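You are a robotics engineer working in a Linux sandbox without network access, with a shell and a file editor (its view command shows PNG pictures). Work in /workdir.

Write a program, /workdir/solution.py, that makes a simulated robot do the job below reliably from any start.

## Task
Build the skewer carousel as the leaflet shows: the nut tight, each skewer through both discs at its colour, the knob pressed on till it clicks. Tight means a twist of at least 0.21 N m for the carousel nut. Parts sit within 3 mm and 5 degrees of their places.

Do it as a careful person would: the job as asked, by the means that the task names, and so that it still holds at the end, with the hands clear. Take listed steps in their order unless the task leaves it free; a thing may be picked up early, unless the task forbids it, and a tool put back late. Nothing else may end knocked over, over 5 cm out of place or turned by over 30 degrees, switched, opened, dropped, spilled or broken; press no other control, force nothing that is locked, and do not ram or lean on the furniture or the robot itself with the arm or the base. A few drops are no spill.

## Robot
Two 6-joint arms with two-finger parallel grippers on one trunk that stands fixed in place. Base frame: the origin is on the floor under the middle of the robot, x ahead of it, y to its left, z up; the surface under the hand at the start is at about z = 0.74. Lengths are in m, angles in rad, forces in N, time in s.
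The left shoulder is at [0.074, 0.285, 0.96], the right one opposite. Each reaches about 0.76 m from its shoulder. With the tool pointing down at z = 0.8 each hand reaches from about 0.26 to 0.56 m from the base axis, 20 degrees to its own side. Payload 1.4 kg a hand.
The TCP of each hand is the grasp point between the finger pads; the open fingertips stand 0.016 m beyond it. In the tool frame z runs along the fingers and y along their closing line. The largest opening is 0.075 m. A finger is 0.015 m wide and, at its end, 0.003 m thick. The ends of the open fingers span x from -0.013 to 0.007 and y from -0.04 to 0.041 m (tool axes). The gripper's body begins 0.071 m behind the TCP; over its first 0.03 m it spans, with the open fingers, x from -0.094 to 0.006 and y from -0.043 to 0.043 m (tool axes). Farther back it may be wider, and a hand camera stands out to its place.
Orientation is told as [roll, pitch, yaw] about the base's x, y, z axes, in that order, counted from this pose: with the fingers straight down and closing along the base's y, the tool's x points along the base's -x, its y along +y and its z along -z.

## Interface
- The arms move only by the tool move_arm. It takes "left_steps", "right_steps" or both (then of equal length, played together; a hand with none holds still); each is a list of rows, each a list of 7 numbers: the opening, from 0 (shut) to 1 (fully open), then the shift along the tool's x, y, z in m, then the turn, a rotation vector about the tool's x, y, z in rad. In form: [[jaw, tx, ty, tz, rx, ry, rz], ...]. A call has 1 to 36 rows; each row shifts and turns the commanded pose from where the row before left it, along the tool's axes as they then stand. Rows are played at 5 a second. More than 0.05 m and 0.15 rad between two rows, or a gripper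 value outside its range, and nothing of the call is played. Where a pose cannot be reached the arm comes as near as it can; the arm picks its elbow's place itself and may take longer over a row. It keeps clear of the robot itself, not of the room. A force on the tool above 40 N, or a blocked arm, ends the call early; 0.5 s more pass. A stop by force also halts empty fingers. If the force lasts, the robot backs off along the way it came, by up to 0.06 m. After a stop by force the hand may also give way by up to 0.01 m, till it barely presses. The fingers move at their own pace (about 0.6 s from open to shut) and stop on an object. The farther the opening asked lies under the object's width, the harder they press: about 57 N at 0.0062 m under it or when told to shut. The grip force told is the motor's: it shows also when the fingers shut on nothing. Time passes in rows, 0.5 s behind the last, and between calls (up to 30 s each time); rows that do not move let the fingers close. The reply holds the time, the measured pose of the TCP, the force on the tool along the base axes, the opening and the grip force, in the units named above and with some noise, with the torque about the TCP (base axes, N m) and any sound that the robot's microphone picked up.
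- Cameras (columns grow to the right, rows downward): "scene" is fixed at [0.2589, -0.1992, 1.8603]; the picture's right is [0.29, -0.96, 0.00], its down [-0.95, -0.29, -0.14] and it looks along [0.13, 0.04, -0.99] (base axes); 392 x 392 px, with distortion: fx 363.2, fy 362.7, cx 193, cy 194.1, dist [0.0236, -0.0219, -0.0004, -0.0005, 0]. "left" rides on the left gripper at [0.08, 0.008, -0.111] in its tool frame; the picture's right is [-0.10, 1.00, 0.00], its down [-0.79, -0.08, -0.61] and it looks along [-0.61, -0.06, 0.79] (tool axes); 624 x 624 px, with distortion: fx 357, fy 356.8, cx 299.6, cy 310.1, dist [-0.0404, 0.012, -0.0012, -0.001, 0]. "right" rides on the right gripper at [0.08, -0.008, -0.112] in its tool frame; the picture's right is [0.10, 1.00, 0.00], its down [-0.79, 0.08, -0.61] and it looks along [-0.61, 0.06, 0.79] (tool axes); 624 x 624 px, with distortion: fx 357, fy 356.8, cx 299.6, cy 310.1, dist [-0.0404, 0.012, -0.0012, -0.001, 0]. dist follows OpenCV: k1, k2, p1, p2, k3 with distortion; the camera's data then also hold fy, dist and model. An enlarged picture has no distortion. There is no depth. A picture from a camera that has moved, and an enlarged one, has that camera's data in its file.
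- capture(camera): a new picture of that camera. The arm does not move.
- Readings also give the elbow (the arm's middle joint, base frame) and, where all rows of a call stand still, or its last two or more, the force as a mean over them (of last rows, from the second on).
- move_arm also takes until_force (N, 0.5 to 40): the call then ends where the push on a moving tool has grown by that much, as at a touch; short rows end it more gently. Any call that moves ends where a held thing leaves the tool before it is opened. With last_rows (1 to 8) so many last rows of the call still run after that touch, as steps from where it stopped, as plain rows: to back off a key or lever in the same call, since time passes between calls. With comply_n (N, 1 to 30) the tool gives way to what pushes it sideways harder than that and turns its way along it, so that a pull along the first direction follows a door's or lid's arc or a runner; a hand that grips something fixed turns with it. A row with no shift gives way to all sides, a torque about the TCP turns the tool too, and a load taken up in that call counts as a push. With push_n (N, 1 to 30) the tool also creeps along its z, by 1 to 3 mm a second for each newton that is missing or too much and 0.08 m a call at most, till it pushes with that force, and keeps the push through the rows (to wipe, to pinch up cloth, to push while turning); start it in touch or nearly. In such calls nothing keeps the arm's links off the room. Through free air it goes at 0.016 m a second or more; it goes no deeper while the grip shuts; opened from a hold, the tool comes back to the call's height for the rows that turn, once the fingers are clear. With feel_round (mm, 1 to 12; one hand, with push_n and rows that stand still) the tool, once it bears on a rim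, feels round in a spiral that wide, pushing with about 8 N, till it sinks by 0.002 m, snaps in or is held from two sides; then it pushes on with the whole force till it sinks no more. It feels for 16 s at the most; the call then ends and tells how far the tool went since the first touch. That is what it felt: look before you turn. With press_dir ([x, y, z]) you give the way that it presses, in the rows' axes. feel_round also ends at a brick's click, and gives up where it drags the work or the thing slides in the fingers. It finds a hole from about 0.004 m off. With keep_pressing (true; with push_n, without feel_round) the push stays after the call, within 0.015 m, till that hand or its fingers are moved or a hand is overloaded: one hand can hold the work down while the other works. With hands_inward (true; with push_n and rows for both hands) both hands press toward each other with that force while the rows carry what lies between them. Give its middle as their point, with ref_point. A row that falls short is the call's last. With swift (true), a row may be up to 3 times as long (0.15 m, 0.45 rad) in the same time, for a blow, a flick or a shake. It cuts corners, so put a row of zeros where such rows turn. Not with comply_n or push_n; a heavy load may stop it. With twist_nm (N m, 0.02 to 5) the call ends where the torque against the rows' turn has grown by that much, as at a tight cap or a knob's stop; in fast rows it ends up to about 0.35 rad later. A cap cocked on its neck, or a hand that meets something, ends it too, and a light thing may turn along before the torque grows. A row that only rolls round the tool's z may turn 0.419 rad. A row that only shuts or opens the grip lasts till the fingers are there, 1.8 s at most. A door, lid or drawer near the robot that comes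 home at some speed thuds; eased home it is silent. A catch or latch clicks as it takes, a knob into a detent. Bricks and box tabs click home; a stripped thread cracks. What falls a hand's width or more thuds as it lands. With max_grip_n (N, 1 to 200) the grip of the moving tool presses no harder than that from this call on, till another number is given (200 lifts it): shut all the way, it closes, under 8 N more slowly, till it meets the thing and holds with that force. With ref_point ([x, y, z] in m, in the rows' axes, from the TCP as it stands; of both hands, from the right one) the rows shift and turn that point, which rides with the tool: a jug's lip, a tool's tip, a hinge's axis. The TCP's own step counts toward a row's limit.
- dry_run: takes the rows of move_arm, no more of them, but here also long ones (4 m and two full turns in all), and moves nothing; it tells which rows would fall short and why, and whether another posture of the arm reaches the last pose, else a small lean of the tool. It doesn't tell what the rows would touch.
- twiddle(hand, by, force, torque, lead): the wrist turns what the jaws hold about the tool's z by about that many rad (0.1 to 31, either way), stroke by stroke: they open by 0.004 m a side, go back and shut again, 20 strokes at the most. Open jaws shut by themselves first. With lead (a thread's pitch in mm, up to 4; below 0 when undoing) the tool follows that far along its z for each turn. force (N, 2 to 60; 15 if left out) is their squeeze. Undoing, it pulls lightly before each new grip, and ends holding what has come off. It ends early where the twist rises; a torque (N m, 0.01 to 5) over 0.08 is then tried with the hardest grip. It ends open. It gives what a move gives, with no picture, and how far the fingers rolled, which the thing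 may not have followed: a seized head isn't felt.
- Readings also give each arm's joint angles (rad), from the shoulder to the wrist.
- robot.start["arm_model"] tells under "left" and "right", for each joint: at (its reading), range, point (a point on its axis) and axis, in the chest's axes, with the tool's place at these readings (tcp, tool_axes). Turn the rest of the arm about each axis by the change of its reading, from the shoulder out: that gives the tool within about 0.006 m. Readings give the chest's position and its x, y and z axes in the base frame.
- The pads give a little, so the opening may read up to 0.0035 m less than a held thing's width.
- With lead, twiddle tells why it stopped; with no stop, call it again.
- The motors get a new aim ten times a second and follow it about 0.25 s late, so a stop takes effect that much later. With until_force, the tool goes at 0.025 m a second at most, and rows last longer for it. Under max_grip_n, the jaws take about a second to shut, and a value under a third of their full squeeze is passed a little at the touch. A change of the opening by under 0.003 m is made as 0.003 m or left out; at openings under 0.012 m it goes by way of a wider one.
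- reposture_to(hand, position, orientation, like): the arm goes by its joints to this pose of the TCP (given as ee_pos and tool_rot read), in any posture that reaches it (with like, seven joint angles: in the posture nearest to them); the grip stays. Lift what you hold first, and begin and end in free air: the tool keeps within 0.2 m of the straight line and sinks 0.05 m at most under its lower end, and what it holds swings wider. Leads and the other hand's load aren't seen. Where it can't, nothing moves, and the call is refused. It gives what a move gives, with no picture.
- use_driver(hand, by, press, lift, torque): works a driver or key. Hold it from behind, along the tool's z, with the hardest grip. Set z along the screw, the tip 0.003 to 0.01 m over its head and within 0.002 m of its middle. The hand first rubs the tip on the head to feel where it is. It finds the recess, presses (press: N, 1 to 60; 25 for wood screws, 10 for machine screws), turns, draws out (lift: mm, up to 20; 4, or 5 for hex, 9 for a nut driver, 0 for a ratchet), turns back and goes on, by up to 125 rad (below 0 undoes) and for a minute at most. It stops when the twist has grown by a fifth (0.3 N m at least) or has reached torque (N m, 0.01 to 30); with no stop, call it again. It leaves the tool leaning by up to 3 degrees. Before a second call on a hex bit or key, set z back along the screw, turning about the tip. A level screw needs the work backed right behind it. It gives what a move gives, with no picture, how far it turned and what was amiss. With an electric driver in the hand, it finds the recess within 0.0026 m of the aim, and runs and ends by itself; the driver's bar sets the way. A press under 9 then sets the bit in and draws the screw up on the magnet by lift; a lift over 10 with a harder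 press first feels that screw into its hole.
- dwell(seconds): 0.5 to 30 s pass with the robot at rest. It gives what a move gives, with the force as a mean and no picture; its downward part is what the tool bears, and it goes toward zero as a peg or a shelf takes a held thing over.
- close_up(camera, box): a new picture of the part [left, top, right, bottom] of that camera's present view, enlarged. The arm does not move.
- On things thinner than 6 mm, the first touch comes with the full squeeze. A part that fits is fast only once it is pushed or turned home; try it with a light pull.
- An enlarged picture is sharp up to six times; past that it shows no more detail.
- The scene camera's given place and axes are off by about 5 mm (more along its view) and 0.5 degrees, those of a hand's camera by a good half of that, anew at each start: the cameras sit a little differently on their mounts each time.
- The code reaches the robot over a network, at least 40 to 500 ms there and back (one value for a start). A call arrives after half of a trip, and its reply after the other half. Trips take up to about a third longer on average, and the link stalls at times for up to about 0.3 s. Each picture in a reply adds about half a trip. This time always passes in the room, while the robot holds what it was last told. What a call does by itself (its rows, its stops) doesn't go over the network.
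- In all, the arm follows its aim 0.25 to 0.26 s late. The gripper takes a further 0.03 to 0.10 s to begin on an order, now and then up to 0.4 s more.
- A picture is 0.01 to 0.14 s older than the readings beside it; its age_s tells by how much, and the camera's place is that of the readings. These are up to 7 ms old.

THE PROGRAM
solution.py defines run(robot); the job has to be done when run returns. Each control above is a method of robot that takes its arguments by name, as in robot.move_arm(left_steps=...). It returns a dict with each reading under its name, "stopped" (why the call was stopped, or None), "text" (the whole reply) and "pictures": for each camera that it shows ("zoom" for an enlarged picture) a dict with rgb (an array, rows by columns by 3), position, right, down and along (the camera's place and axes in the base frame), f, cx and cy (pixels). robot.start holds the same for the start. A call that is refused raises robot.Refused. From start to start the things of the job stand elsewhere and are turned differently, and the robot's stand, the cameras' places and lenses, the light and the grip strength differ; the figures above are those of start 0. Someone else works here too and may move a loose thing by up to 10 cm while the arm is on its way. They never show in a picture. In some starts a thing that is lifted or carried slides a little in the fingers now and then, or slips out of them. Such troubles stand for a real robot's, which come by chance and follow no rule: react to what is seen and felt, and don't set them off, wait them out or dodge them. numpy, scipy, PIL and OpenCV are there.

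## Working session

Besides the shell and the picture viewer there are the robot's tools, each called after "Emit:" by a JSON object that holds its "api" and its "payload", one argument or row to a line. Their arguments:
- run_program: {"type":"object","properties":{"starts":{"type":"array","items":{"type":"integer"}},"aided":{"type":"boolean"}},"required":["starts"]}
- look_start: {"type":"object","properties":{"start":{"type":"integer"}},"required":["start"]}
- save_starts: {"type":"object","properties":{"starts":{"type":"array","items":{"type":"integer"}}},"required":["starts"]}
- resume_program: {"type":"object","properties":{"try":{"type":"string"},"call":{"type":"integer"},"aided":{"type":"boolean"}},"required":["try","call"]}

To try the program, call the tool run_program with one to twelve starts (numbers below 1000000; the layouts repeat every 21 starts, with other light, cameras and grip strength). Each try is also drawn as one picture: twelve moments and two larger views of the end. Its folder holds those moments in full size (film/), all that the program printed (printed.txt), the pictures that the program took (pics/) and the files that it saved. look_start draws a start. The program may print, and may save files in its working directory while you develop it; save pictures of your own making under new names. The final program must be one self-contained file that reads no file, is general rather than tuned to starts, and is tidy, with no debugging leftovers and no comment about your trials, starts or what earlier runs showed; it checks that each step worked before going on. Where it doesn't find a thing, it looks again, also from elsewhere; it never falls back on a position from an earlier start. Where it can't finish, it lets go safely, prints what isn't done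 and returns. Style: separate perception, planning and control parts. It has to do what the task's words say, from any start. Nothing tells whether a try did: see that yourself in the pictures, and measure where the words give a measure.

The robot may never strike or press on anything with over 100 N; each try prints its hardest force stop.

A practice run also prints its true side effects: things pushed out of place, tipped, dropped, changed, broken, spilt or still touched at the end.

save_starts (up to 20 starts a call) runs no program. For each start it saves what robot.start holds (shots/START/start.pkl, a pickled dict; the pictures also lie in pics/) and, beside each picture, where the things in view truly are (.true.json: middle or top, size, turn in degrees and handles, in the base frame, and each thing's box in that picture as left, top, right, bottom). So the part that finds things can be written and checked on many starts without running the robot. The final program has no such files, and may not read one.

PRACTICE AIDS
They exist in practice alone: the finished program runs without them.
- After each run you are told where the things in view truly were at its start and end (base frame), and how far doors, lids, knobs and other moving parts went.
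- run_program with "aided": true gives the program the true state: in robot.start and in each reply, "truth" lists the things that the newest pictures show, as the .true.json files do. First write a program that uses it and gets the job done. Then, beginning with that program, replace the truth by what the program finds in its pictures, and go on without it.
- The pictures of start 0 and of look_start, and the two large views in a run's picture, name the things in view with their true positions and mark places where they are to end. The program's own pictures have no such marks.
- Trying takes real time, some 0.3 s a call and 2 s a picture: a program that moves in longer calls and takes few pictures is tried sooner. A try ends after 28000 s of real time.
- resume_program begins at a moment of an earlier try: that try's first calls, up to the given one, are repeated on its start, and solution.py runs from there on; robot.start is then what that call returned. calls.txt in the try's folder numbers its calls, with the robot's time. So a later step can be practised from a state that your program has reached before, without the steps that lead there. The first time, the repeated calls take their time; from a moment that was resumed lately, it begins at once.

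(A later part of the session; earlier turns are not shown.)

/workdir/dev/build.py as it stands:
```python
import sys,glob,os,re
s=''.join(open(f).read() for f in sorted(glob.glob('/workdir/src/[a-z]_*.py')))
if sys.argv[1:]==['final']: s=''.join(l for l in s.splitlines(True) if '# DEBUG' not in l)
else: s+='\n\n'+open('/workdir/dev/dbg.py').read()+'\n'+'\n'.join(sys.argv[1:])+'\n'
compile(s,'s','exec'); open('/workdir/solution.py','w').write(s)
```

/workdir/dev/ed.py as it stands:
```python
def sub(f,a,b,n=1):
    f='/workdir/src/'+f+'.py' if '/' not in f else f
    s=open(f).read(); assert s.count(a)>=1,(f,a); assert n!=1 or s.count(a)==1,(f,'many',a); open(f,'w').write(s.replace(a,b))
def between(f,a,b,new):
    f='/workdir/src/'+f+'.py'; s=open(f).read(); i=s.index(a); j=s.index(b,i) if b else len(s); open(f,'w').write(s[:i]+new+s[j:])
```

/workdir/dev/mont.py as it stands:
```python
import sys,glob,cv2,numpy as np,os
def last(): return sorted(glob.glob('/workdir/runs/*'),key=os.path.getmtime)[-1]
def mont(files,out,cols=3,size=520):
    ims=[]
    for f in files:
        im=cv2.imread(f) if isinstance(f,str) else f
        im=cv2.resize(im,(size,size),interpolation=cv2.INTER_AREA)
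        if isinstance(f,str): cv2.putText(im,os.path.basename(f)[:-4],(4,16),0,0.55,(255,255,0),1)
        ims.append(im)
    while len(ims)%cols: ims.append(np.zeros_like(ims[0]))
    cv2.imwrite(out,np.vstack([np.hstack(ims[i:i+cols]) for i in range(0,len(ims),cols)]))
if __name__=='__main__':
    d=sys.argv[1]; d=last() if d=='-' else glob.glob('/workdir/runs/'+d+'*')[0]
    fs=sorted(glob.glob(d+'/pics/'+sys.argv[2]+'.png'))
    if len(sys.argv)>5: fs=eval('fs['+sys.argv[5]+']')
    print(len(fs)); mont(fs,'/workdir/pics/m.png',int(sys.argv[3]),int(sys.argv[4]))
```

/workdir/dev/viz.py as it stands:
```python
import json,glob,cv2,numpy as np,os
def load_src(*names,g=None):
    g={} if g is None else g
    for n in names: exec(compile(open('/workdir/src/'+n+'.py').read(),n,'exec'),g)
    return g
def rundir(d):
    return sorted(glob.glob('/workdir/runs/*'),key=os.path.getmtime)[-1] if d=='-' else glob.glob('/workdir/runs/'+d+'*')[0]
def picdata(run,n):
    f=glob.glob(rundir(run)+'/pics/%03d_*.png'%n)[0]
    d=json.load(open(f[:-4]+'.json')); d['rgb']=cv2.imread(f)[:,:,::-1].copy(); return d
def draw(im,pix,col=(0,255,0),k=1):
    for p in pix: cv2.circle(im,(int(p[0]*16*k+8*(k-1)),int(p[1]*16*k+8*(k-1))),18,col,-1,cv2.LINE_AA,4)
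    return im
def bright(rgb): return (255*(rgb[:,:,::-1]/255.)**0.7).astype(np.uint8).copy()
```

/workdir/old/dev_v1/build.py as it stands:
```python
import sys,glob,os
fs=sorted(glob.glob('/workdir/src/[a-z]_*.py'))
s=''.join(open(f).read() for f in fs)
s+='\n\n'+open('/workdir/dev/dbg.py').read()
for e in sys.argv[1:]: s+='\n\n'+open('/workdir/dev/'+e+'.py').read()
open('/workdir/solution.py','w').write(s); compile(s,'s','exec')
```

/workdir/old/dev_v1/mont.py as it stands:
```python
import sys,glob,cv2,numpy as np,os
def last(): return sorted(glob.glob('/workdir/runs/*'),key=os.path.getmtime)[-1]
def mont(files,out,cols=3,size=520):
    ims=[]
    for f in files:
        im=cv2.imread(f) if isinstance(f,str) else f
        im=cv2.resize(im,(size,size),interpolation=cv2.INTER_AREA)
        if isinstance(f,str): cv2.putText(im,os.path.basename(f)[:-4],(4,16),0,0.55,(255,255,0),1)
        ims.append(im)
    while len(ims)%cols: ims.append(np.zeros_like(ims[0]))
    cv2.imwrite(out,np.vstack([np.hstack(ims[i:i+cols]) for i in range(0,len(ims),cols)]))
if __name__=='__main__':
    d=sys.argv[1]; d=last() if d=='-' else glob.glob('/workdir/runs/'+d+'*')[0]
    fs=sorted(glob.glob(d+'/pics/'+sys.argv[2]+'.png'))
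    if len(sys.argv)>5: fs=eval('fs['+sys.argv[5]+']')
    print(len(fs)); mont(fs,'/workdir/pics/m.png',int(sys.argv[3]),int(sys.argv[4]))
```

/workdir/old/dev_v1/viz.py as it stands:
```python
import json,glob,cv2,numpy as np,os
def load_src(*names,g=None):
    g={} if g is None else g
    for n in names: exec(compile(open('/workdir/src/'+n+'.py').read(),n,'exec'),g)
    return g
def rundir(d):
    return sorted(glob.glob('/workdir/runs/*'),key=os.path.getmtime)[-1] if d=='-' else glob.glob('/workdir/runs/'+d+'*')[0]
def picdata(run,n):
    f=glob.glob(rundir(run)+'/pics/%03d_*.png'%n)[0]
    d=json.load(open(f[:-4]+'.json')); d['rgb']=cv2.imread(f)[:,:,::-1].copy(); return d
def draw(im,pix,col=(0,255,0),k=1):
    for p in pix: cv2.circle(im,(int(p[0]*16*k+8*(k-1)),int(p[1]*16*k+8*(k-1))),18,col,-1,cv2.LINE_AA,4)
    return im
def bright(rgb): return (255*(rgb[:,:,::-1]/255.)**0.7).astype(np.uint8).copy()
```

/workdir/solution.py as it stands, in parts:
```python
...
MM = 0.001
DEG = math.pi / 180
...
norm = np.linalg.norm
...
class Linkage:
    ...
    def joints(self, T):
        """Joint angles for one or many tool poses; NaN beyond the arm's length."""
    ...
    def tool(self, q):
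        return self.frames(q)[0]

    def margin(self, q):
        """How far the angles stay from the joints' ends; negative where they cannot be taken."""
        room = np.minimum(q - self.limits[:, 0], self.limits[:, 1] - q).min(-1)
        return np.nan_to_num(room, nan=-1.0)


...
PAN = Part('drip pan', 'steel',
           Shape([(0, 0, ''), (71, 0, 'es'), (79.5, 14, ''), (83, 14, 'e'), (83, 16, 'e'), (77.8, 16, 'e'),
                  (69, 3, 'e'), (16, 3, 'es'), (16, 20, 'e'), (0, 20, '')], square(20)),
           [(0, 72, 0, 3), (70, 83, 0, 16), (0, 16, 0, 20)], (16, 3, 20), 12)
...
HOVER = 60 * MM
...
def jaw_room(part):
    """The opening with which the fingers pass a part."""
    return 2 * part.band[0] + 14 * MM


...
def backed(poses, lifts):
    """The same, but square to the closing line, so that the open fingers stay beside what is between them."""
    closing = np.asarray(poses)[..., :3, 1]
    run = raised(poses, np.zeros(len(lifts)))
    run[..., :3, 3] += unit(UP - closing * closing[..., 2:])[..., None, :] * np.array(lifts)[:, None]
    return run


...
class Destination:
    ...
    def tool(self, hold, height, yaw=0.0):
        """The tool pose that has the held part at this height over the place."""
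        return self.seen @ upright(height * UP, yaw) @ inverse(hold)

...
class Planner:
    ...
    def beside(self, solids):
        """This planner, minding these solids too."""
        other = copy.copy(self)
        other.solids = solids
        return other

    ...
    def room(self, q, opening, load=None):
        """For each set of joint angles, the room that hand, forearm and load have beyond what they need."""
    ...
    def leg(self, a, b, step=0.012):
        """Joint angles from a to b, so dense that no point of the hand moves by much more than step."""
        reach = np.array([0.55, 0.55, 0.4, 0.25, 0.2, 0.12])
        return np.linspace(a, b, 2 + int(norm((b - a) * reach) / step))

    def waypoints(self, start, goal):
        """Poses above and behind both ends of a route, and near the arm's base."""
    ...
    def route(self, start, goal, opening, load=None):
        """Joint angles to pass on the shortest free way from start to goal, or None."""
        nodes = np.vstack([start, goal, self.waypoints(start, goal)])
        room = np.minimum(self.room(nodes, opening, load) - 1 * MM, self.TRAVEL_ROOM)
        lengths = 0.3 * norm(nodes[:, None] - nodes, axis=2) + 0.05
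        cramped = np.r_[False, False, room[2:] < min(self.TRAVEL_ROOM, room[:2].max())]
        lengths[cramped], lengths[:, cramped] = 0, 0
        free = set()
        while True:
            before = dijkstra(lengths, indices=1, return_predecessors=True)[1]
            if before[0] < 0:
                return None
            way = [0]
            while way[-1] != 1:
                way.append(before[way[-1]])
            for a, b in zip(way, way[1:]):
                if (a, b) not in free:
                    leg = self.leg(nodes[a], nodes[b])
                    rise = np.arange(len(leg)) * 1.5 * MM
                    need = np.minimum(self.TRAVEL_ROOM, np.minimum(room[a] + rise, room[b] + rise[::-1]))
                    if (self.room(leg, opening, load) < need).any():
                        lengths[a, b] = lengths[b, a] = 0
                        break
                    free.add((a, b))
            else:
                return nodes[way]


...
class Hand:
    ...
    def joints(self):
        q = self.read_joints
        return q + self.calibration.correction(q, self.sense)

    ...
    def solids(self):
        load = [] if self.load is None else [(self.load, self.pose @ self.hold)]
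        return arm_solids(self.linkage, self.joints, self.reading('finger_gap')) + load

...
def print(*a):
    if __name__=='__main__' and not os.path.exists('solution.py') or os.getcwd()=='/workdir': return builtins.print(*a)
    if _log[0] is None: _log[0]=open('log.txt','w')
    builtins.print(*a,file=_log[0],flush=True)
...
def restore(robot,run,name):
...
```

View /workdir/runs/057_start35/film.png

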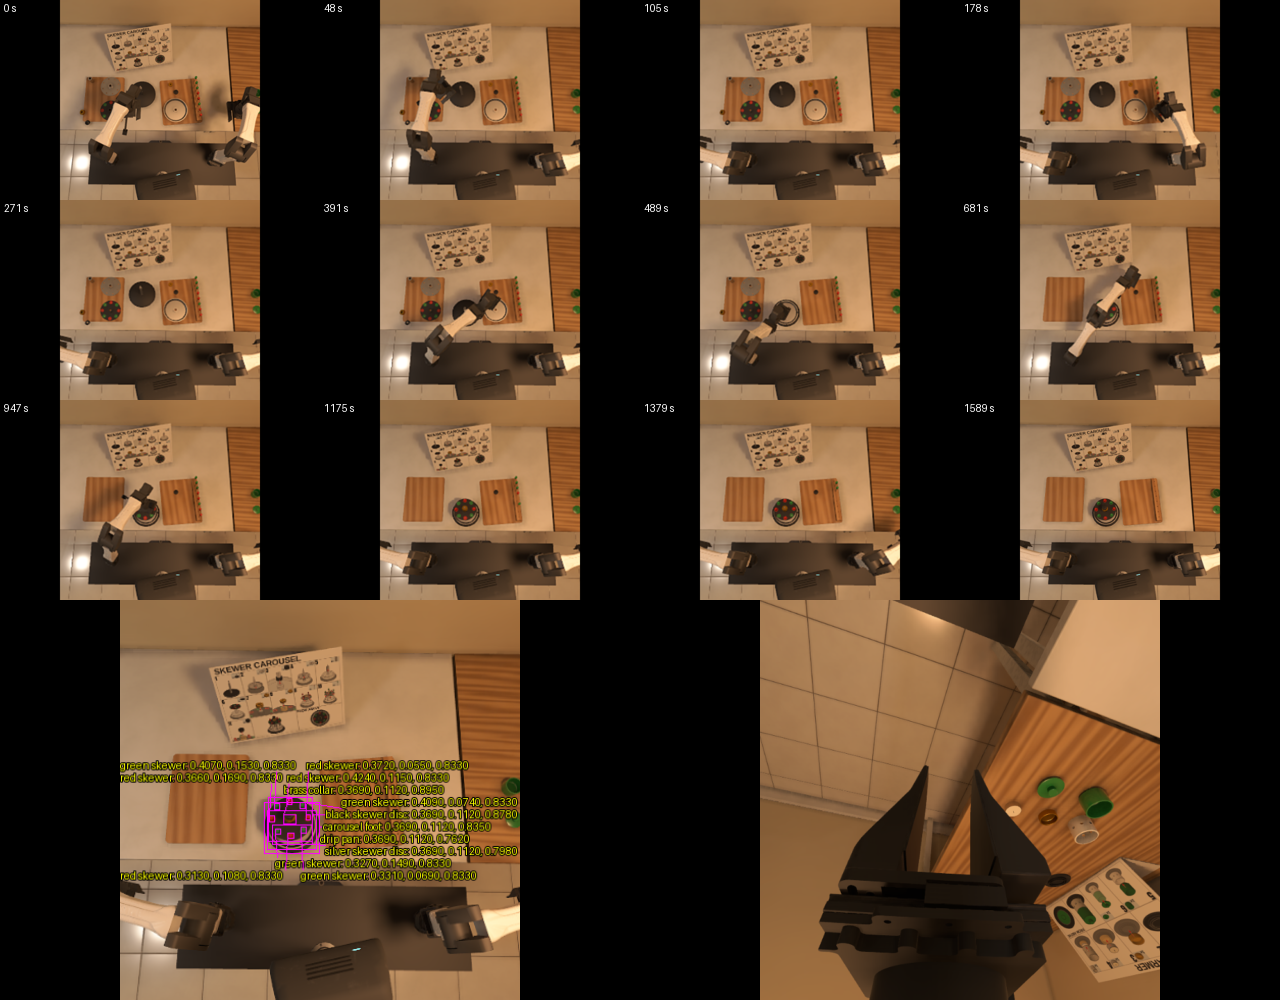

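```bash
cd /workdir; grep -B12 -A12 "Trouble" runs/057_start40/log.txt | cut -c1-170; awk '/DONE 13/,/DONE 14/' runs/057_start38/log.txt | cut -c1-170 | grep -v "sink off"
```

```text
    c127 r haul off [9.1 1.1 4.3] rot 3.0 F [15.5  3.  -1.3] Mz -0.17 gap 13.8
    c128 r haul off [13.   3.2  6.9] rot 4.9 F [16.4  3.8  2.6] Mz 0.23 gap 13.8
    c129 r haul off [-2.3 -0.5 -1.4] rot 0.6 F [14.7  2.6 -0.9] Mz -0.09 gap 13.8
    c130 r haul off [-2.  -0.1 -1.2] rot 0.7 F [16.5  5.3  1.3] Mz 0.12 gap 13.8
    c131 r haul off [-3.3 -1.4 -1.3] rot 0.6 F [14.1  2.9  1.1] Mz -0.04 gap 13.8
    c132 r haul off [ 0.2 -0.5 -0.8] rot 0.8 F [14.3  2.7 -1.8] Mz -0.31 gap 13.8
    c133 r haul off [6.5 1.  3.2] rot 2.1 F [16.8  4.9 -0.9] Mz 0.09 gap 13.8
    c134 r haul off [-1.2  0.1 -0.3] rot 0.4 F [12.9  3.  -1.3] Mz -0.24 gap 13.8
    c135 r haul off [-1.1  0.4 -0.9] rot 0.8 F [17.   3.9 -2. ] Mz -0.05 gap 13.8
  [60 c142 r] look foot 0.73 tilt 1.0 err [-7.8  3.6  0.4] yaw -0.1 true tilt 0 change [ 0.9 -1.8  0.5] [-1.   0.2 -0. ]
pick drip pan left direct  cost 0.3 lean 50 at [ 311.9 -158.   747.8] tilt 1
    c143 r travel off [-0.6  0.4 -2.1] rot 0.6 F [ 0.5 -0.3 -1.4] Mz 0.00 gap 39.8
Trouble at "put the drip pan on": no free route
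   at call 143 travel < grip < pick_up < install < attempt
pick drip pan left direct  cost 0.5 lean 50 at [ 311.9 -158.   747.8] tilt 1
    c147 l travel off [-2.4  1.5  1.5] rot 0.3 F [0.8 0.3 0.8] Mz 0.03 gap 46.0
  [61 c148 l] look drip pan 0.79 tilt 0.6 err [-8.9 -3.2  3.6] yaw 0.8 true tilt 0 change [ 0.2 -3.4  3.8] [-0.1 -0.3  0. ]
  [62 c150 l] look drip pan 0.72 tilt 0.5 err [-8.7 -0.1  2.4] yaw 0.6 true tilt 0 change [-0.2 -1.2  1.1] [-0.1 -0.2 -0.4]
    c153 l sink off [-0.5 -0.4  1.5] rot 0.1 F [-2.3  2.1  1.3] Mz 0.01 gap 46.0
    c154 l sink off [-0.6 -0.1 -0.8] rot 0.1 F [-0.7  2.1  1.5] Mz -0.05 gap 46.0
    c157 l shut off [-0.1 -1.2  0.3] rot 0.3 F [ 0.7 -1.2  1.3] Mz 0.01 gap 31.1
  [63 c159 l] load drip pan 0.69 tilt 1.5 err [-8.3 -0.4  3.8] yaw 1.0 true tilt 2 change [ 0.3 -1.   0.9] [ 0.  -0.1 -0. ]
    c160 l travel off [-2.6  2.8 -3.4] rot 1.3 F [-2.8  1.3 -2.6] Mz 0.05 gap 31.1
  [64 c162 l] look foot 0.72 tilt 0.8 err [-8.   4.8  3.3] yaw 0.6 true tilt 0 change [0.7 0.1 3.2] [-0.6 -0.1  0.4]
  [65 c163 l] load drip pan 0.63 tilt 1.3 err [-7.9  3.  -0.5] yaw 0.8 true tilt 2 change [-0.2 -0.  -0.3] [ 0.1  0.1 -0. ]
DONE 13 put red skewer 3 in call 633 t=1122 real 765
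pick red skewer right direct  cost 0.1 lean 30 at [ 479.3 -246.8  745.2] tilt 1
    c635 r travel off [-1.3  0.7 -1.2] rot 0.3 F [3.9 0.6 1.3] Mz -0.01 gap 28.5
  [156 c636 r] look red skewer 0.61 tilt 1.2 err [13.7 10.6 -2.1] yaw -1.5 true tilt 1 change [0.8 0.3 0.8] [-0.2 -0.4  0.1]
  [157 c638 r] look red skewer 0.68 tilt 1.3 err [14.1 10.2 -3.4] yaw -1.6 true tilt 1 change [ 0.7 -0.4 -0.8] [-0.3  0.  -0. ]
    c642 r shut off [-0.3 -0.  -0.6] rot 0.1 F [-1.4  0.4  1.1] Mz -0.04 gap 13.8
   tip 0.66 at 0.0
  [158 c645 r] load red skewer 0.84 tilt 1.7 err [13.6 10.9 -2.3] yaw -2.6 true tilt 1 change [-1.   0.6  1.5] [-0.2  0.9 -0. ]
    c646 r travel off [-0.1 -0.3  1. ] rot 0.4 F [-2.5 -4.3 -2.8] Mz -0.08 gap 13.8
  [159 c648 r] look foot 0.80 tilt 0.3 err [5.9 9.2 0.5] yaw 0.1 true tilt 0 change [1.5 0.2 0.5] [0.3 0.  0.1]
   tip 0.71 at 0.0
  [160 c650 r] load red skewer 0.73 tilt 1.3 err [5.5 8.4 1.4] yaw 27.6 true tilt 1 change [ 0.   0.1 -0. ] [-0.  0. -0.]
    c653 r gate off [0.3 0.4 0. ] rot 0.2 F [-0.8 -1.2 -3.2] Mz 0.00 gap 13.8
  [161 c655 r] look foot 0.79 tilt 0.3 err [5.6 9.5 1. ] yaw 0.1 true tilt 0 change [0.7 0.6 1. ] [ 0.2 -0.1 -0. ]
   tip 0.63 at 0.0
  [162 c657 r] load red skewer 0.73 tilt 0.6 err [5.1 8.8 1.1] yaw 28.2 true tilt 1 change [ 0.1 -0.  -0. ] [-0. -0.  0.]
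    c659 r gate off [0.4 0.2 0.2] rot 0.3 F [ 0.9  0.7 -1.1] Mz 0.02 gap 13.8
BLOCKED at 131.4
    c665 r gate off [-0.2  0.6  0.1] rot 0.1 F [1.1 1.  1.3] Mz 0.04 gap 13.8
  [163 c667 r] look foot 0.80 tilt 0.3 err [5.2 9.4 0.7] yaw 0.1 true tilt 0 change [0.3 0.4 0.6] [ 0.1 -0.1  0.1]
   tip 0.66 at -0.5
  [164 c669 r] load red skewer 0.74 tilt 0.7 err [5.2 9.  1.3] yaw 28.1 true tilt 1 change [ 0.1 -0.1 -0. ] [-0.1 -0.  -0. ]
    c669 r gate off [0.2 0.7 0.2] rot 0.0 F [1.1 1.  1.3] Mz 0.04 gap 13.8
BLOCKED at 131.6
    c675 r gate off [-0.1 -0.  -0.4] rot 0.1 F [-1.8 -2.2 -1.7] Mz 0.02 gap 13.8
  [165 c677 r] look foot 0.71 tilt 0.3 err [5.  9.2 1.2] yaw 0.4 true tilt 0 change [0.2 0.4 1.2] [ 0.2 -0.1  0.2]
   tip 0.66 at -0.5
  [166 c679 r] load red skewer 0.73 tilt 0.8 err [5.1 8.7 0.8] yaw 28.0 true tilt 1 change [ 0.  -0.1  0. ] [-0. -0. -0.]
    c682 r gate off [-0.2  0.5  0.4] rot 0.3 F [-2.  -2.9 -1.7] Mz 0.04 gap 13.8
BLOCKED at 131.0
    c687 r gate off [-0.2 -0.4 -0.4] rot 0.1 F [3.4 3.6 1.5] Mz 0.04 gap 13.8
  [167 c689 r] look foot 0.80 tilt 0.2 err [5.4 9.2 0.4] yaw 0.1 true tilt 0 change [0.6 0.8 0.4] [ 0.2  0.1 -0.3]
   tip 0.68 at -0.5
  [168 c691 r] load red skewer 0.73 tilt 0.8 err [5.4 8.7 0.7] yaw 28.2 true tilt 1 change [ 0.  -0.  -0.1] [-0.1 -0.  -0. ]
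    c695 r gate off [0.3 0.9 2.3] rot 0.4 F [-2.  -3.1 -1.9] Mz 0.04 gap 13.8
BLOCKED at 131.6
    c701 r gate off [0.  0.2 0.3] rot 0.2 F [-2.4 -3.  -1.7] Mz -0.01 gap 13.8
  [169 c703 r] look foot 0.80 tilt 0.2 err [5.1 9.3 0.2] yaw 0.1 true tilt 0 change [-0.2  0.6  0.3] [0.1 0.  0. ]
   tip 0.63 at -0.5
  [170 c705 r] load red skewer 0.73 tilt 0.9 err [4.9 8.7 0.1] yaw 28.1 true tilt 0 change [-0.  -0.2 -0. ] [-0.1  0.  -0. ]
    c708 r gate off [-0.   0.1  0.5] rot 0.1 F [1.7 2.7 0.7] Mz 0.02 gap 13.8
BLOCKED at 132.2
    c715 r gate off [-0.6 -0.1 -0.1] rot 0.3 F [-2.4 -3.8 -2. ] Mz 0.03 gap 13.8
  [171 c717 r] look foot 0.74 tilt 0.2 err [ 5.8  8.9 -0.1] yaw -0.1 true tilt 0 change [0.5 0.  0. ] [ 0.1  0.1 -0.2]
   tip 0.59 at -0.5
  [172 c719 r] load red skewer 0.74 tilt 0.8 err [6.  8.5 0.8] yaw 28.3 true tilt 0 change [0.  0.1 0. ] [ 0.1 -0.   0. ]
    c721 r gate off [ 0.2 -0.2  0.4] rot 0.3 F [-2.2 -3.  -2.7] Mz -0.02 gap 13.8
    c728 r gate off [0.2 0.9 0.7] rot 0.1 F [-0.5  1.1 -0.1] Mz -0.04 gap 13.8
release at 32.9 planned 32.4 seat 32.4
  [173 c735 r] look foot 0.77 tilt 0.1 err [5.1 9.7 0.6] yaw 0.1 true tilt 0 change [-0.6  0.6  0.7] [-0.1 -0.   0.2]
  [174 c736 r] rider red skewer 0.52 tilt 0.2 err [4.5 8.3 1.2] yaw 28.1 true tilt 0 change [0.2 0.6 0.1] [ 1.1  0.2 -0. ]
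DONE 14 put red skewer 4 in call 736 t=1217 real 855
```

```bash
cd /workdir; cat > dev/t_r2.py <<'E'
import sys,re; sys.path.insert(0,'/workdir')
from solution import *
job=restore(None,'057_start40','fail1'); W=job.world; l,r=job.hands
T=l.planner.misses[0]; goal=backed(T,[HOVER])[0]; pl=l.planner.beside(r.solids()); q=l.linkage.joints(goal); op=jaw_room(PAN)
print(goal[:3,3]/MM,q/DEG,l.joints/DEG,pl.room(np.array([l.joints,q]),op)/MM, l.linkage.margin(q))
wp=pl.waypoints(l.joints,q)
for w,rm in zip(wp,pl.room(wp,op)): print(w/DEG,l.linkage.tool(w)[:3,3]/MM,'%.0f'%(rm/MM),'from start %.0f to goal %.0f'%(pl.room(pl.leg(l.joints,w),op).min()/MM,pl.room(pl.leg(w,q),op).min()/MM))
print(pl.room(pl.leg(l.joints,q),op)/MM)
E
python3 dev/t_r2.py
```

```text
[ 308.1 -151.8  828.2] [-63.6  34.1 109.4 -12.8   9.7   9.2] [ 77.4  -8.2 100.1  82.8   0.1  -0.1] [124.9   9.5] 0.8903720537397484
[ 77.5  -8.3 123.6  44.7  -0.   -0. ] [118.4 563.5 930. ] 47 from start 47 to goal -17
[77.5 -2.2 97.6 64.7 -0.  -0. ] [ 124.9  592.8 1020. ] 128 from start 120 to goal -9
[77.5 24.7 69.7 65.6 -0.  -0. ] [ 150.8  710.  1000. ] 117 from start 117 to goal -19
[-63.6  29.  106.7  -5.1   9.7   9.2] [ 308.1 -151.8  868.2] 12 from start -1 to goal 10
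[-63.6  23.4 100.2   7.2   9.7   9.2] [ 308.1 -151.8  928.2] 57 from start 36 to goal 10
[-64.   17.8 126.6 -13.6  10.1   9.5] [274.4 -90.5 858.2] -20 from start -20 to goal -21
[-64.3   2.9 125.8   2.1  10.3   9.7] [259.9 -64.2 928.2] 41 from start 2 to goal -1
[-65.1  21.1 119.3  -9.5  10.9  10.3] [ 279.1 -116.2  866.8] -11 from start -14 to goal -12
[-61.2 -34.9 152.1  12.9  -0.   -0. ] [190.   63.2 930. ] 32 from start 27 to goal 1
[-61.2 -28.9 128.8  30.1  -0.   -0. ] [ 204.4   36.9 1020. ] 46 from start 46 to goal 6
[-61.2  -1.2 113.1  18.1  -0.   -0. ] [ 262.2  -68.2 1000. ] 68 from start 51 to goal 9
[-61.2 -18.9 104.6  44.4  -0.   -0. ] [ 218.9   10.7 1100. ] 49 from start 49 to goal 9
[124.9 123.5 122.2 121.  119.8 118.7 117.7 116.7 115.9 115.1 114.4 113.7 113.2 112.7 112.3 112.  111.8 111.6 111.6 111.6 111.7 111.9 112.2 112.5 113.  113.5 114.1 114.8 115.5 116.4 117.3 118.2 119.3
 120.4 121.6 122.8 124.1 125.5 126.9 128.4 129.9 131.5 133.2 134.8 136.6 138.3 140.2 142.  143.9 145.9 147.8 149.8 151.9 149.5 145.  140.9 137.2 133.9 131.1 128.8 127.1 125.9 123.8 120.6 118.  116.
 114.6 113.9 113.9 114.5 115.9 117.9 119.9 118.5 117.4 116.8 114.6 112.7 111.2 109.9 109.2 109.1 109.7 111.  113.2 108.8 100.7  92.5  84.4  76.1  67.9  59.6  51.3  42.9  34.5  26.2  17.8   9.5   1.3
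  -6.2 -10.9 -10.3 -13.  -13.  -11.9 -14.9 -10.7 -14.7 -13.  -12.6  -4.6   3.9  11.4  18.4  26.2  34.4  42.7  45.5  39.8  34.   28.   22.   15.8   9.5]
```

```bash
cd /workdir/dev; python3 - <<'E'
from ed import *
sub('h_plan','''        """Joint angles to pass on the shortest free way from start to goal, or None."""
        nodes = np.vstack([start, goal, self.waypoints(start, goal)])
        room = np.minimum(self.room(nodes, opening, load) - 1 * MM, self.TRAVEL_ROOM)
        lengths = 0.3 * norm(nodes[:, None] - nodes, axis=2) + 0.05
        cramped = np.r_[False, False, room[2:] < min(self.TRAVEL_ROOM, room[:2].max())]
''','''        """Joint angles to pass on a free way from start to goal, with as much room as can be had; or None."""
        nodes = np.vstack([start, goal, self.waypoints(start, goal)])
        ways = (self.shortest_way(nodes, opening, load, share * self.TRAVEL_ROOM) for share in (1, 0.55, 0.2))
        return next((way for way in ways if way is not None), None)

    def shortest_way(self, nodes, opening, load, wish):
        """The nodes to pass from the first to the second; the room on the way grows from the ends to the wish."""
        room = np.minimum(self.room(nodes, opening, load) - 1 * MM, wish)
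        lengths = 0.3 * norm(nodes[:, None] - nodes, axis=2) + 0.05
        cramped = np.r_[False, False, room[2:] < room[:2].max()]
''')
sub('h_plan','''                    rise = np.arange(len(leg)) * 1.5 * MM
                    need = np.minimum(self.TRAVEL_ROOM, np.minimum''','''                    rise = np.arange(len(leg)) * wish / 8
                    need = np.minimum(wish, np.minimum''')
E
cd ..; python3 dev/build.py; cat >> dev/t_r2.py <<'E'
print(pl.route(l.joints,q,op)/DEG)
E
python3 dev/t_r2.py | tail -4; python3 dev/build.py final; python3 -m pyflakes solution.py; grep -n "print(" solution.py; awk 'length>120' solution.py | wc -l; wc solution.py
```

```text
  -6.2 -10.9 -10.3 -13.  -13.  -11.9 -14.9 -10.7 -14.7 -13.  -12.6  -4.6   3.9  11.4  18.4  26.2  34.4  42.7  45.5  39.8  34.   28.   22.   15.8   9.5]
[[ 77.4  -8.2 100.1  82.8   0.1  -0.1]
 [-63.6  23.4 100.2   7.2   9.7   9.2]
 [-63.6  34.1 109.4 -12.8   9.7   9.2]]
2552:        print(f'The nut is tight: {twist:.2f} N m.')
2579:                print(f'Trouble at "{name}": {trouble}')
2597:        print('Not done: ' + '; '.join(left) if left else 'The carousel is built.')
8
  2601  16219 131185 solution.py
python3.13: No module named pyflakes
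```

Emit:
{"api": "run_program", "payload": {
  "starts": [84,90,96,97,102]
}}

```text
start 84: the program ran to its end; ended at 1489 s after 945 calls; force stops 0; side effects: none; picture: runs/058_start84/film.png
truly, at the start (base frame, m): carousel foot middle [0.462, -0.052, 0.835], turned -88.0 degrees; drip pan middle [0.411, -0.295, 0.758], turned 16.0 degrees; short spacer middle [0.496, 0.338, 0.756], turned -105.0 degrees; silver skewer disc middle [0.564, 0.169, 0.758], turned -86.0 degrees; long spacer middle [0.619, 0.296, 0.778], turned -16.0 degrees; black skewer disc middle [0.393, 0.171, 0.758], turned 16.0 degrees; brass collar middle [0.315, 0.294, 0.755], turned 178.0 degrees; red skewer middle [0.338, -0.435, 0.809], turned -87.0 degrees; green skewer middle [0.41, -0.432, 0.809], turned -87.0 degrees; red skewer middle [0.374, -0.434, 0.809], turned -87.0 degrees; green skewer middle [0.517, -0.427, 0.809], turned -87.0 degrees; red skewer middle [0.446, -0.43, 0.809], turned -87.0 degrees; green skewer middle [0.553, -0.425, 0.809], turned -87.0 degrees; red skewer middle [0.481, -0.429, 0.809], turned -87.0 degrees; green skewer middle [0.589, -0.424, 0.809], turned -87.0 degrees; carousel nut middle [0.55, -0.273, 0.755], turned 122.0 degrees
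truly, at the end (base frame, m): carousel foot middle [0.367, -0.03, 0.835], turned -86.0 degrees; drip pan middle [0.367, -0.03, 0.762], turned 4.0 degrees; short spacer middle [0.367, -0.03, 0.78], turned -176.0 degrees; silver skewer disc middle [0.367, -0.03, 0.798], turned -86.0 degrees; black skewer disc middle [0.367, -0.031, 0.878], turned 4.0 degrees; brass collar middle [0.367, -0.03, 0.895], turned -176.0 degrees; red skewer middle [0.371, -0.087, 0.833], turned -24.0 degrees; green skewer middle [0.409, -0.068, 0.833], turned -40.0 degrees; red skewer middle [0.363, 0.024, 0.833], turned 5.0 degrees; green skewer middle [0.403, 0.011, 0.833], turned -24.0 degrees; red skewer middle [0.422, -0.027, 0.833], turned -40.0 degrees; green skewer middle [0.33, -0.074, 0.833], turned -24.0 degrees; red skewer middle [0.311, -0.035, 0.833], turned -24.0 degrees; green skewer middle [0.325, 0.005, 0.833], turned -24.0 degrees; carousel nut middle [0.367, -0.03, 0.909], turned 130.0 degrees; lifting knob middle [0.367, -0.03, 0.933], turned 173.0 degrees
The nut is tight: 0.39 N m.
The carousel is built.

start 90: the program ran to its end; ended at 1524 s after 932 calls; force stops 0; side effects: none; picture: runs/058_start90/film.png
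truly, at the start (base frame, m): carousel foot middle [0.512, 0.146, 0.835], turned -85.0 degrees; drip pan middle [0.394, -0.108, 0.758], turned -88.0 degrees; short spacer middle [0.427, 0.551, 0.756], turned 27.0 degrees; silver skewer disc middle [0.565, 0.384, 0.758], turned -85.0 degrees; long spacer middle [0.621, 0.53, 0.778], turned -178.0 degrees; black skewer disc middle [0.395, 0.387, 0.758], turned 11.0 degrees; brass collar middle [0.371, 0.531, 0.755], turned -9.0 degrees; red skewer middle [0.337, -0.257, 0.809], turned -88.0 degrees; green skewer middle [0.409, -0.254, 0.809], turned -88.0 degrees; red skewer middle [0.373, -0.256, 0.809], turned -88.0 degrees; green skewer middle [0.516, -0.25, 0.809], turned -88.0 degrees; red skewer middle [0.445, -0.253, 0.809], turned -88.0 degrees; green skewer middle [0.552, -0.248, 0.809], turned -88.0 degrees; red skewer middle [0.481, -0.251, 0.809], turned -88.0 degrees; green skewer middle [0.588, -0.247, 0.809], turned -88.0 degrees; carousel nut middle [0.595, -0.092, 0.755], turned 69.0 degrees
truly, at the end (base frame, m): carousel foot middle [0.367, 0.087, 0.835], turned -85.0 degrees; drip pan middle [0.367, 0.087, 0.762], turned -85.0 degrees; short spacer middle [0.367, 0.087, 0.78], turned -84.0 degrees; silver skewer disc middle [0.367, 0.087, 0.798], turned -175.0 degrees; long spacer middle [0.367, 0.087, 0.838], turned 95.0 degrees; black skewer disc middle [0.367, 0.087, 0.878], turned 5.0 degrees; brass collar middle [0.367, 0.087, 0.895], turned -85.0 degrees; red skewer middle [0.361, 0.143, 0.833], turned -54.0 degrees; green skewer middle [0.41, 0.05, 0.833], turned -53.0 degrees; red skewer middle [0.422, 0.093, 0.833], turned -82.0 degrees; green skewer middle [0.331, 0.043, 0.833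], turned -37.0 degrees; red skewer middle [0.372, 0.031, 0.833], turned -51.0 degrees; green skewer middle [0.324, 0.122, 0.833], turned -39.0 degrees; red skewer middle [0.311, 0.081, 0.833], turned -37.0 degrees; green skewer middle [0.403, 0.129, 0.833], turned -53.0 degrees; carousel nut middle [0.367, 0.087, 0.909], turned 68.0 degrees
The nut is tight: 0.29 N m.
The carousel is built.

start 96: the program ran to its end; ended at 2167 s after 1053 calls; force stops 0; side effects: none; picture: runs/058_start96/film.png
truly, at the start (base frame, m): carousel foot middle [0.408, -0.012, 0.835], turned -87.0 degrees; drip pan middle [0.281, -0.279, 0.758], turned 65.0 degrees; silver skewer disc middle [0.498, 0.204, 0.758], turned -90.0 degrees; long spacer middle [0.568, 0.373, 0.778], turned -122.0 degrees; black skewer disc middle [0.332, 0.204, 0.758], turned -90.0 degrees; brass collar middle [0.443, 0.397, 0.753], turned 21.0 degrees; red skewer middle [0.283, -0.409, 0.809], turned -90.0 degrees; green skewer middle [0.355, -0.41, 0.809], turned -90.0 degrees; red skewer middle [0.319, -0.409, 0.809], turned -90.0 degrees; green skewer middle [0.463, -0.41, 0.809], turned -90.0 degrees; red skewer middle [0.391, -0.41, 0.809], turned -90.0 degrees; green skewer middle [0.499, -0.41, 0.809], turned -90.0 degrees; red skewer middle [0.427, -0.41, 0.809], turned -90.0 degrees; green skewer middle [0.535, -0.41, 0.809], turned -90.0 degrees; carousel nut middle [0.617, -0.253, 0.747], turned 102.0 degrees; lifting knob middle [0.459, -0.279, 0.76], turned -141.0 degrees
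truly, at the end (base frame, m): carousel foot middle [0.409, -0.012, 0.835], turned -87.0 degrees; drip pan middle [0.409, -0.013, 0.762], turned 93.0 degrees; silver skewer disc middle [0.409, -0.013, 0.798], turned -88.0 degrees; long spacer middle [0.409, -0.012, 0.838], turned -178.0 degrees; black skewer disc middle [0.409, -0.013, 0.878], turned -88.0 degrees; brass collar middle [0.409, -0.012, 0.895], turned -88.0 degrees; red skewer middle [0.353, -0.015, 0.833], turned -13.0 degrees; green skewer middle [0.368, 0.025, 0.833], turned -31.0 degrees; red skewer middle [0.407, 0.043, 0.833], turned 0.0 degrees; green skewer middle [0.371, -0.054, 0.833], turned -43.0 degrees; red skewer middle [0.464, -0.011, 0.833], turned -58.0 degrees; green skewer middle [0.447, 0.028, 0.833], turned -29.0 degrees; red skewer middle [0.411, -0.07, 0.833], turned -43.0 degrees; green skewer middle [0.451, -0.051, 0.833], turned -44.0 degrees; carousel nut middle [0.409, -0.012, 0.909], turned 108.0 degrees; lifting knob middle [0.409, -0.012, 0.933], turned -94.0 degrees
The nut is tight: 0.32 N m.
The carousel is built.

start 97: the program ran to its end; ended at 2112 s after 1083 calls; force stops 0; side effects: none; picture: runs/058_start97/film.png
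truly, at the start (base frame, m): carousel foot middle [0.494, -0.009, 0.835], turned -91.0 degrees; drip pan middle [0.369, -0.25, 0.758], turned -110.0 degrees; short spacer middle [0.465, 0.395, 0.753], turned 114.0 degrees; silver skewer disc middle [0.54, 0.207, 0.758], turned -86.0 degrees; long spacer middle [0.59, 0.375, 0.778], turned -21.0 degrees; black skewer disc middle [0.375, 0.195, 0.758], turned -86.0 degrees; brass collar middle [0.306, 0.299, 0.755], turned -37.0 degrees; red skewer middle [0.334, -0.385, 0.809], turned -88.0 degrees; green skewer middle [0.406, -0.382, 0.809], turned -88.0 degrees; red skewer middle [0.37, -0.383, 0.809], turned -88.0 degrees; green skewer middle [0.514, -0.379, 0.809], turned -88.0 degrees; red skewer middle [0.442, -0.381, 0.809], turned -88.0 degrees; green skewer middle [0.55, -0.377, 0.809], turned -88.0 degrees; red skewer middle [0.478, -0.38, 0.809], turned -88.0 degrees; green skewer middle [0.586, -0.376, 0.809], turned -88.0 degrees; carousel nut middle [0.638, -0.179, 0.747], turned -7.0 degrees
truly, at the end (base frame, m): carousel foot middle [0.368, -0.022, 0.835], turned -93.0 degrees; drip pan middle [0.368, -0.022, 0.762], turned -93.0 degrees; short spacer middle [0.368, -0.022, 0.78], turned -3.0 degrees; silver skewer disc middle [0.368, -0.022, 0.798], turned -93.0 degrees; long spacer middle [0.368, -0.022, 0.838], turned -93.0 degrees; black skewer disc middle [0.368, -0.022, 0.878], turned -93.0 degrees; brass collar middle [0.306, 0.299, 0.755], turned -37.0 degrees; red skewer middle [0.334, -0.385, 0.809], turned -88.0 degrees; green skewer middle [0.406, -0.382, 0.809], turned -88.0 degrees; red skewer middle [0.37, -0.383, 0.809], turned -88.0 degrees; green skewer middle [0.514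, -0.379, 0.809], turned -88.0 degrees; red skewer middle [0.442, -0.381, 0.809], turned -88.0 degrees; green skewer middle [0.55, -0.377, 0.809], turned -88.0 degrees; red skewer middle [0.478, -0.38, 0.809], turned -88.0 degrees; green skewer middle [0.586, -0.376, 0.809], turned -88.0 degrees; carousel nut middle [0.638, -0.179, 0.747], turned -7.0 degrees
Trouble at "put the brass collar on": no brass collar is to be seen
Trouble at "put the brass collar on": no brass collar is to be seen
Trouble at "put the brass collar on": no brass collar is to be seen
Trouble at "put the brass collar on": no brass collar is to be seen
Trouble at "put the brass collar on": no brass collar is to be seen
Trouble at "put the brass collar on": no brass collar is to be seen
Trouble at "put the brass collar on": no brass collar is to be seen
Not done: put the brass collar on; put the nut on; tighten the nut; find the holes; put red skewer 1 in; put red skewer 2 in; put red skewer 3 in; put red skewer 4 in; put green skewer 1 in; put green skewer 2 in; put green skewer 3 in; put green skewer 4 in; put the knob on; press the knob till it clicks

start 102: the program ran to its end; ended at 1778 s after 981 calls; force stops 0; side effects: none; picture: runs/058_start102/film.png
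truly, at the start (base frame, m): carousel foot middle [0.484, 0.088, 0.835], turned -13.0 degrees; drip pan middle [0.399, -0.155, 0.758], turned -87.0 degrees; short spacer middle [0.393, 0.441, 0.756], turned -42.0 degrees; silver skewer disc middle [0.54, 0.358, 0.758], turned 71.0 degrees; long spacer middle [0.635, 0.5, 0.77], turned 8.0 degrees; black skewer disc middle [0.321, 0.324, 0.758], turned 173.0 degrees; brass collar middle [0.296, 0.501, 0.755], turned -129.0 degrees; red skewer middle [0.345, -0.306, 0.809], turned -87.0 degrees; green skewer middle [0.417, -0.301, 0.809], turned -87.0 degrees; red skewer middle [0.381, -0.304, 0.809], turned -87.0 degrees; green skewer middle [0.524, -0.295, 0.809], turned -87.0 degrees; red skewer middle [0.453, -0.299, 0.809], turned -87.0 degrees; green skewer middle [0.56, -0.293, 0.809], turned -87.0 degrees; red skewer middle [0.488, -0.297, 0.809], turned -87.0 degrees; green skewer middle [0.596, -0.291, 0.809], turned -87.0 degrees; carousel nut middle [0.612, -0.14, 0.755], turned -147.0 degrees
truly, at the end (base frame, m): carousel foot middle [0.371, 0.033, 0.835], turned -14.0 degrees; drip pan middle [0.371, 0.033, 0.762], turned -104.0 degrees; short spacer middle [0.371, 0.033, 0.78], turned -104.0 degrees; silver skewer disc middle [0.371, 0.033, 0.798], turned -15.0 degrees; long spacer middle [0.371, 0.033, 0.838], turned -15.0 degrees; black skewer disc middle [0.371, 0.033, 0.878], turned 75.0 degrees; brass collar middle [0.371, 0.033, 0.895], turned 165.0 degrees; red skewer middle [0.425, 0.018, 0.833], turned -12.0 degrees; green skewer middle [0.398, -0.016, 0.833], turned -42.0 degrees; red skewer middle [0.386, 0.088, 0.833], turned -26.0 degrees; green skewer middle [0.419, 0.061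, 0.833], turned -42.0 degrees; red skewer middle [0.356, -0.021, 0.833], turned -39.0 degrees; green skewer middle [0.342, 0.081, 0.833], turned -42.0 degrees; red skewer middle [0.317, 0.047, 0.833], turned -27.0 degrees; green skewer middle [0.321, 0.005, 0.833], turned -39.0 degrees; carousel nut middle [0.371, 0.033, 0.909], turned -142.0 degrees
The nut is tight: 0.36 N m.
The carousel is built.
```

```bash
cd /workdir; ls runs/058_start97/pics | wc -l; ls runs/058_start97/pics | head -30 | tr '\n' ' '; head -30 runs/058_start97/calls.txt; cat dev/dm.py; ls dev
```

```text
908
000_left.json 000_left.png 000_right.json 000_right.png 000_scene.json 000_scene.png 003_zoom.json 003_zoom.png 005_zoom.json 005_zoom.png 008_zoom.json 008_zoom.png 010_zoom.json 010_zoom.png 012_zoom.json 012_zoom.png 015_zoom.json 015_zoom.png 019_zoom.json 019_zoom.png 022_zoom.json 022_zoom.png 024_zoom.json 024_zoom.png 026_zoom.json 026_zoom.png 032_zoom.json 032_zoom.png 034_zoom.json 034_zoom.png 1 7.2 s move_arm
2 7.2 s close_up
3 10.5 s move_arm
4 10.6 s close_up
5 15.0 s move_arm
6 15.1 s close_up
7 16.7 s move_arm
8 16.7 s close_up
9 19.9 s move_arm
10 20.0 s close_up
11 21.4 s move_arm
12 21.4 s close_up
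13 28.7 s move_arm
14 33.0 s move_arm
15 33.1 s close_up
16 34.7 s move_arm
17 34.8 s close_up
18 38.0 s move_arm
19 38.0 s close_up
20 39.4 s move_arm
21 39.5 s close_up
22 52.5 s move_arm
23 60.4 s move_arm
24 61.1 s move_arm
25 61.2 s close_up
26 64.6 s move_arm
27 64.6 s close_up
28 71.4 s move_arm
29 79.2 s move_arm
30 80.5 s move_arm
import sys,glob; sys.path.insert(0,'/workdir/dev')
from mont import mont; from viz import rundir
fs=sorted(glob.glob(rundir(sys.argv[1])+'/**/*.jpg',recursive=True)); import cv2
sel=eval('np.r_['+sys.argv[2]+']',{'np':__import__('numpy')})
ims=[cv2.imread(fs[i-1]) for i in sel if i<=len(fs)]
mont(ims,'/workdir/pics/m.png',int(sys.argv[3]) if len(sys.argv)>3 else 4,int(sys.argv[4]) if len(sys.argv)>4 else 400)
__pycache__
blocks.py
build.py
col.py
crop.py
dbg.py
dm.py
dry.py
dry2.py
e1.py
e2.py
e3.py
e4.py
ed.py
fingers.py
gl.py
kinfit.py
kinfit2.py
lib.py
measure.py
measure2.py
mont.py
ortho.py
prof.py
quick.py
reach.py
t.py
t_b2.py
t_b3.py
t_body.py
t_fric.py
t_long.py
t_ly.py
t_moved.py
t_nut.py
t_pick.py
t_r.py
t_r2.py
t_route.py
t_score.py
t_search.py
t_sk.py
t_wide.py
tr.sh
viz.py
x1.py
x2.py
x3.py
x4.py
x5.py
x6.py
x7.py
x8.py
x_bind.py
x_body.py
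x_drop.py
x_haul.py
x_multi.py
x_wig.py
x_wrig.py
yaws.py
yaws2.py
```

View /workdir/runs/058_start97/film.png

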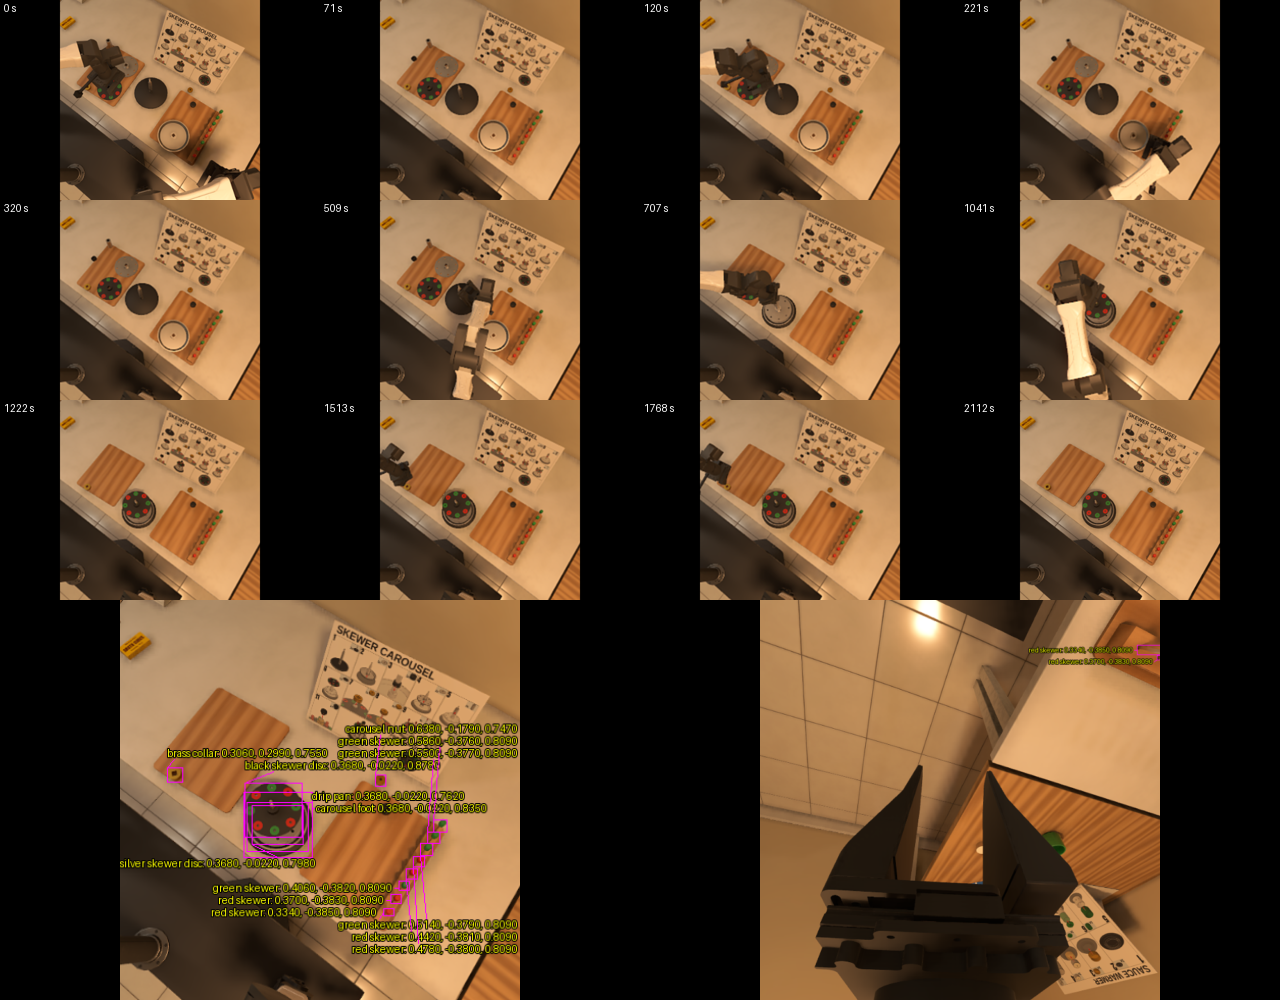

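```bash
cd /workdir; cat > dev/t_see.py <<'E'
import sys,glob,json; sys.path.insert(0,'/workdir'); sys.path.insert(0,'/workdir/dev')
import numpy as np,cv2
from mont import mont
run=sys.argv[1]; p=np.array(eval(sys.argv[2])); ims=[]; fmin=float(sys.argv[3]) if len(sys.argv)>3 else 0
for f in sorted(glob.glob('/workdir/runs/%s/pics/*_zoom.json'%run),key=lambda f:int(f.split('/')[-1].split('_')[0])):
    d=json.load(open(f)); X=np.array([d['right'],d['down'],d['along']])@(p-d['position'])
    u=X[:2]/X[2]*d['f']+[d['cx'],d['cy']]
    if X[2]>0 and (u>0).all() and (u<624).all() and d['f']>fmin:
        im=cv2.imread(f[:-4]+'png'); cv2.circle(im,tuple(int(v) for v in u),int(0.04*d['f']/X[2]),(255,255,0),1); cv2.putText(im,f.split('/')[-1][:4],(5,30),0,1,(0,255,255),2); ims.append(im)
print(len(ims)); a=int(sys.argv[4]) if len(sys.argv)>4 else 0
mont(ims[a:a+12],'/workdir/pics/m.png',4,330)
E
python3 dev/t_see.py 058_start97 "(0.306,0.299,0.755)"
```

```text
241
```

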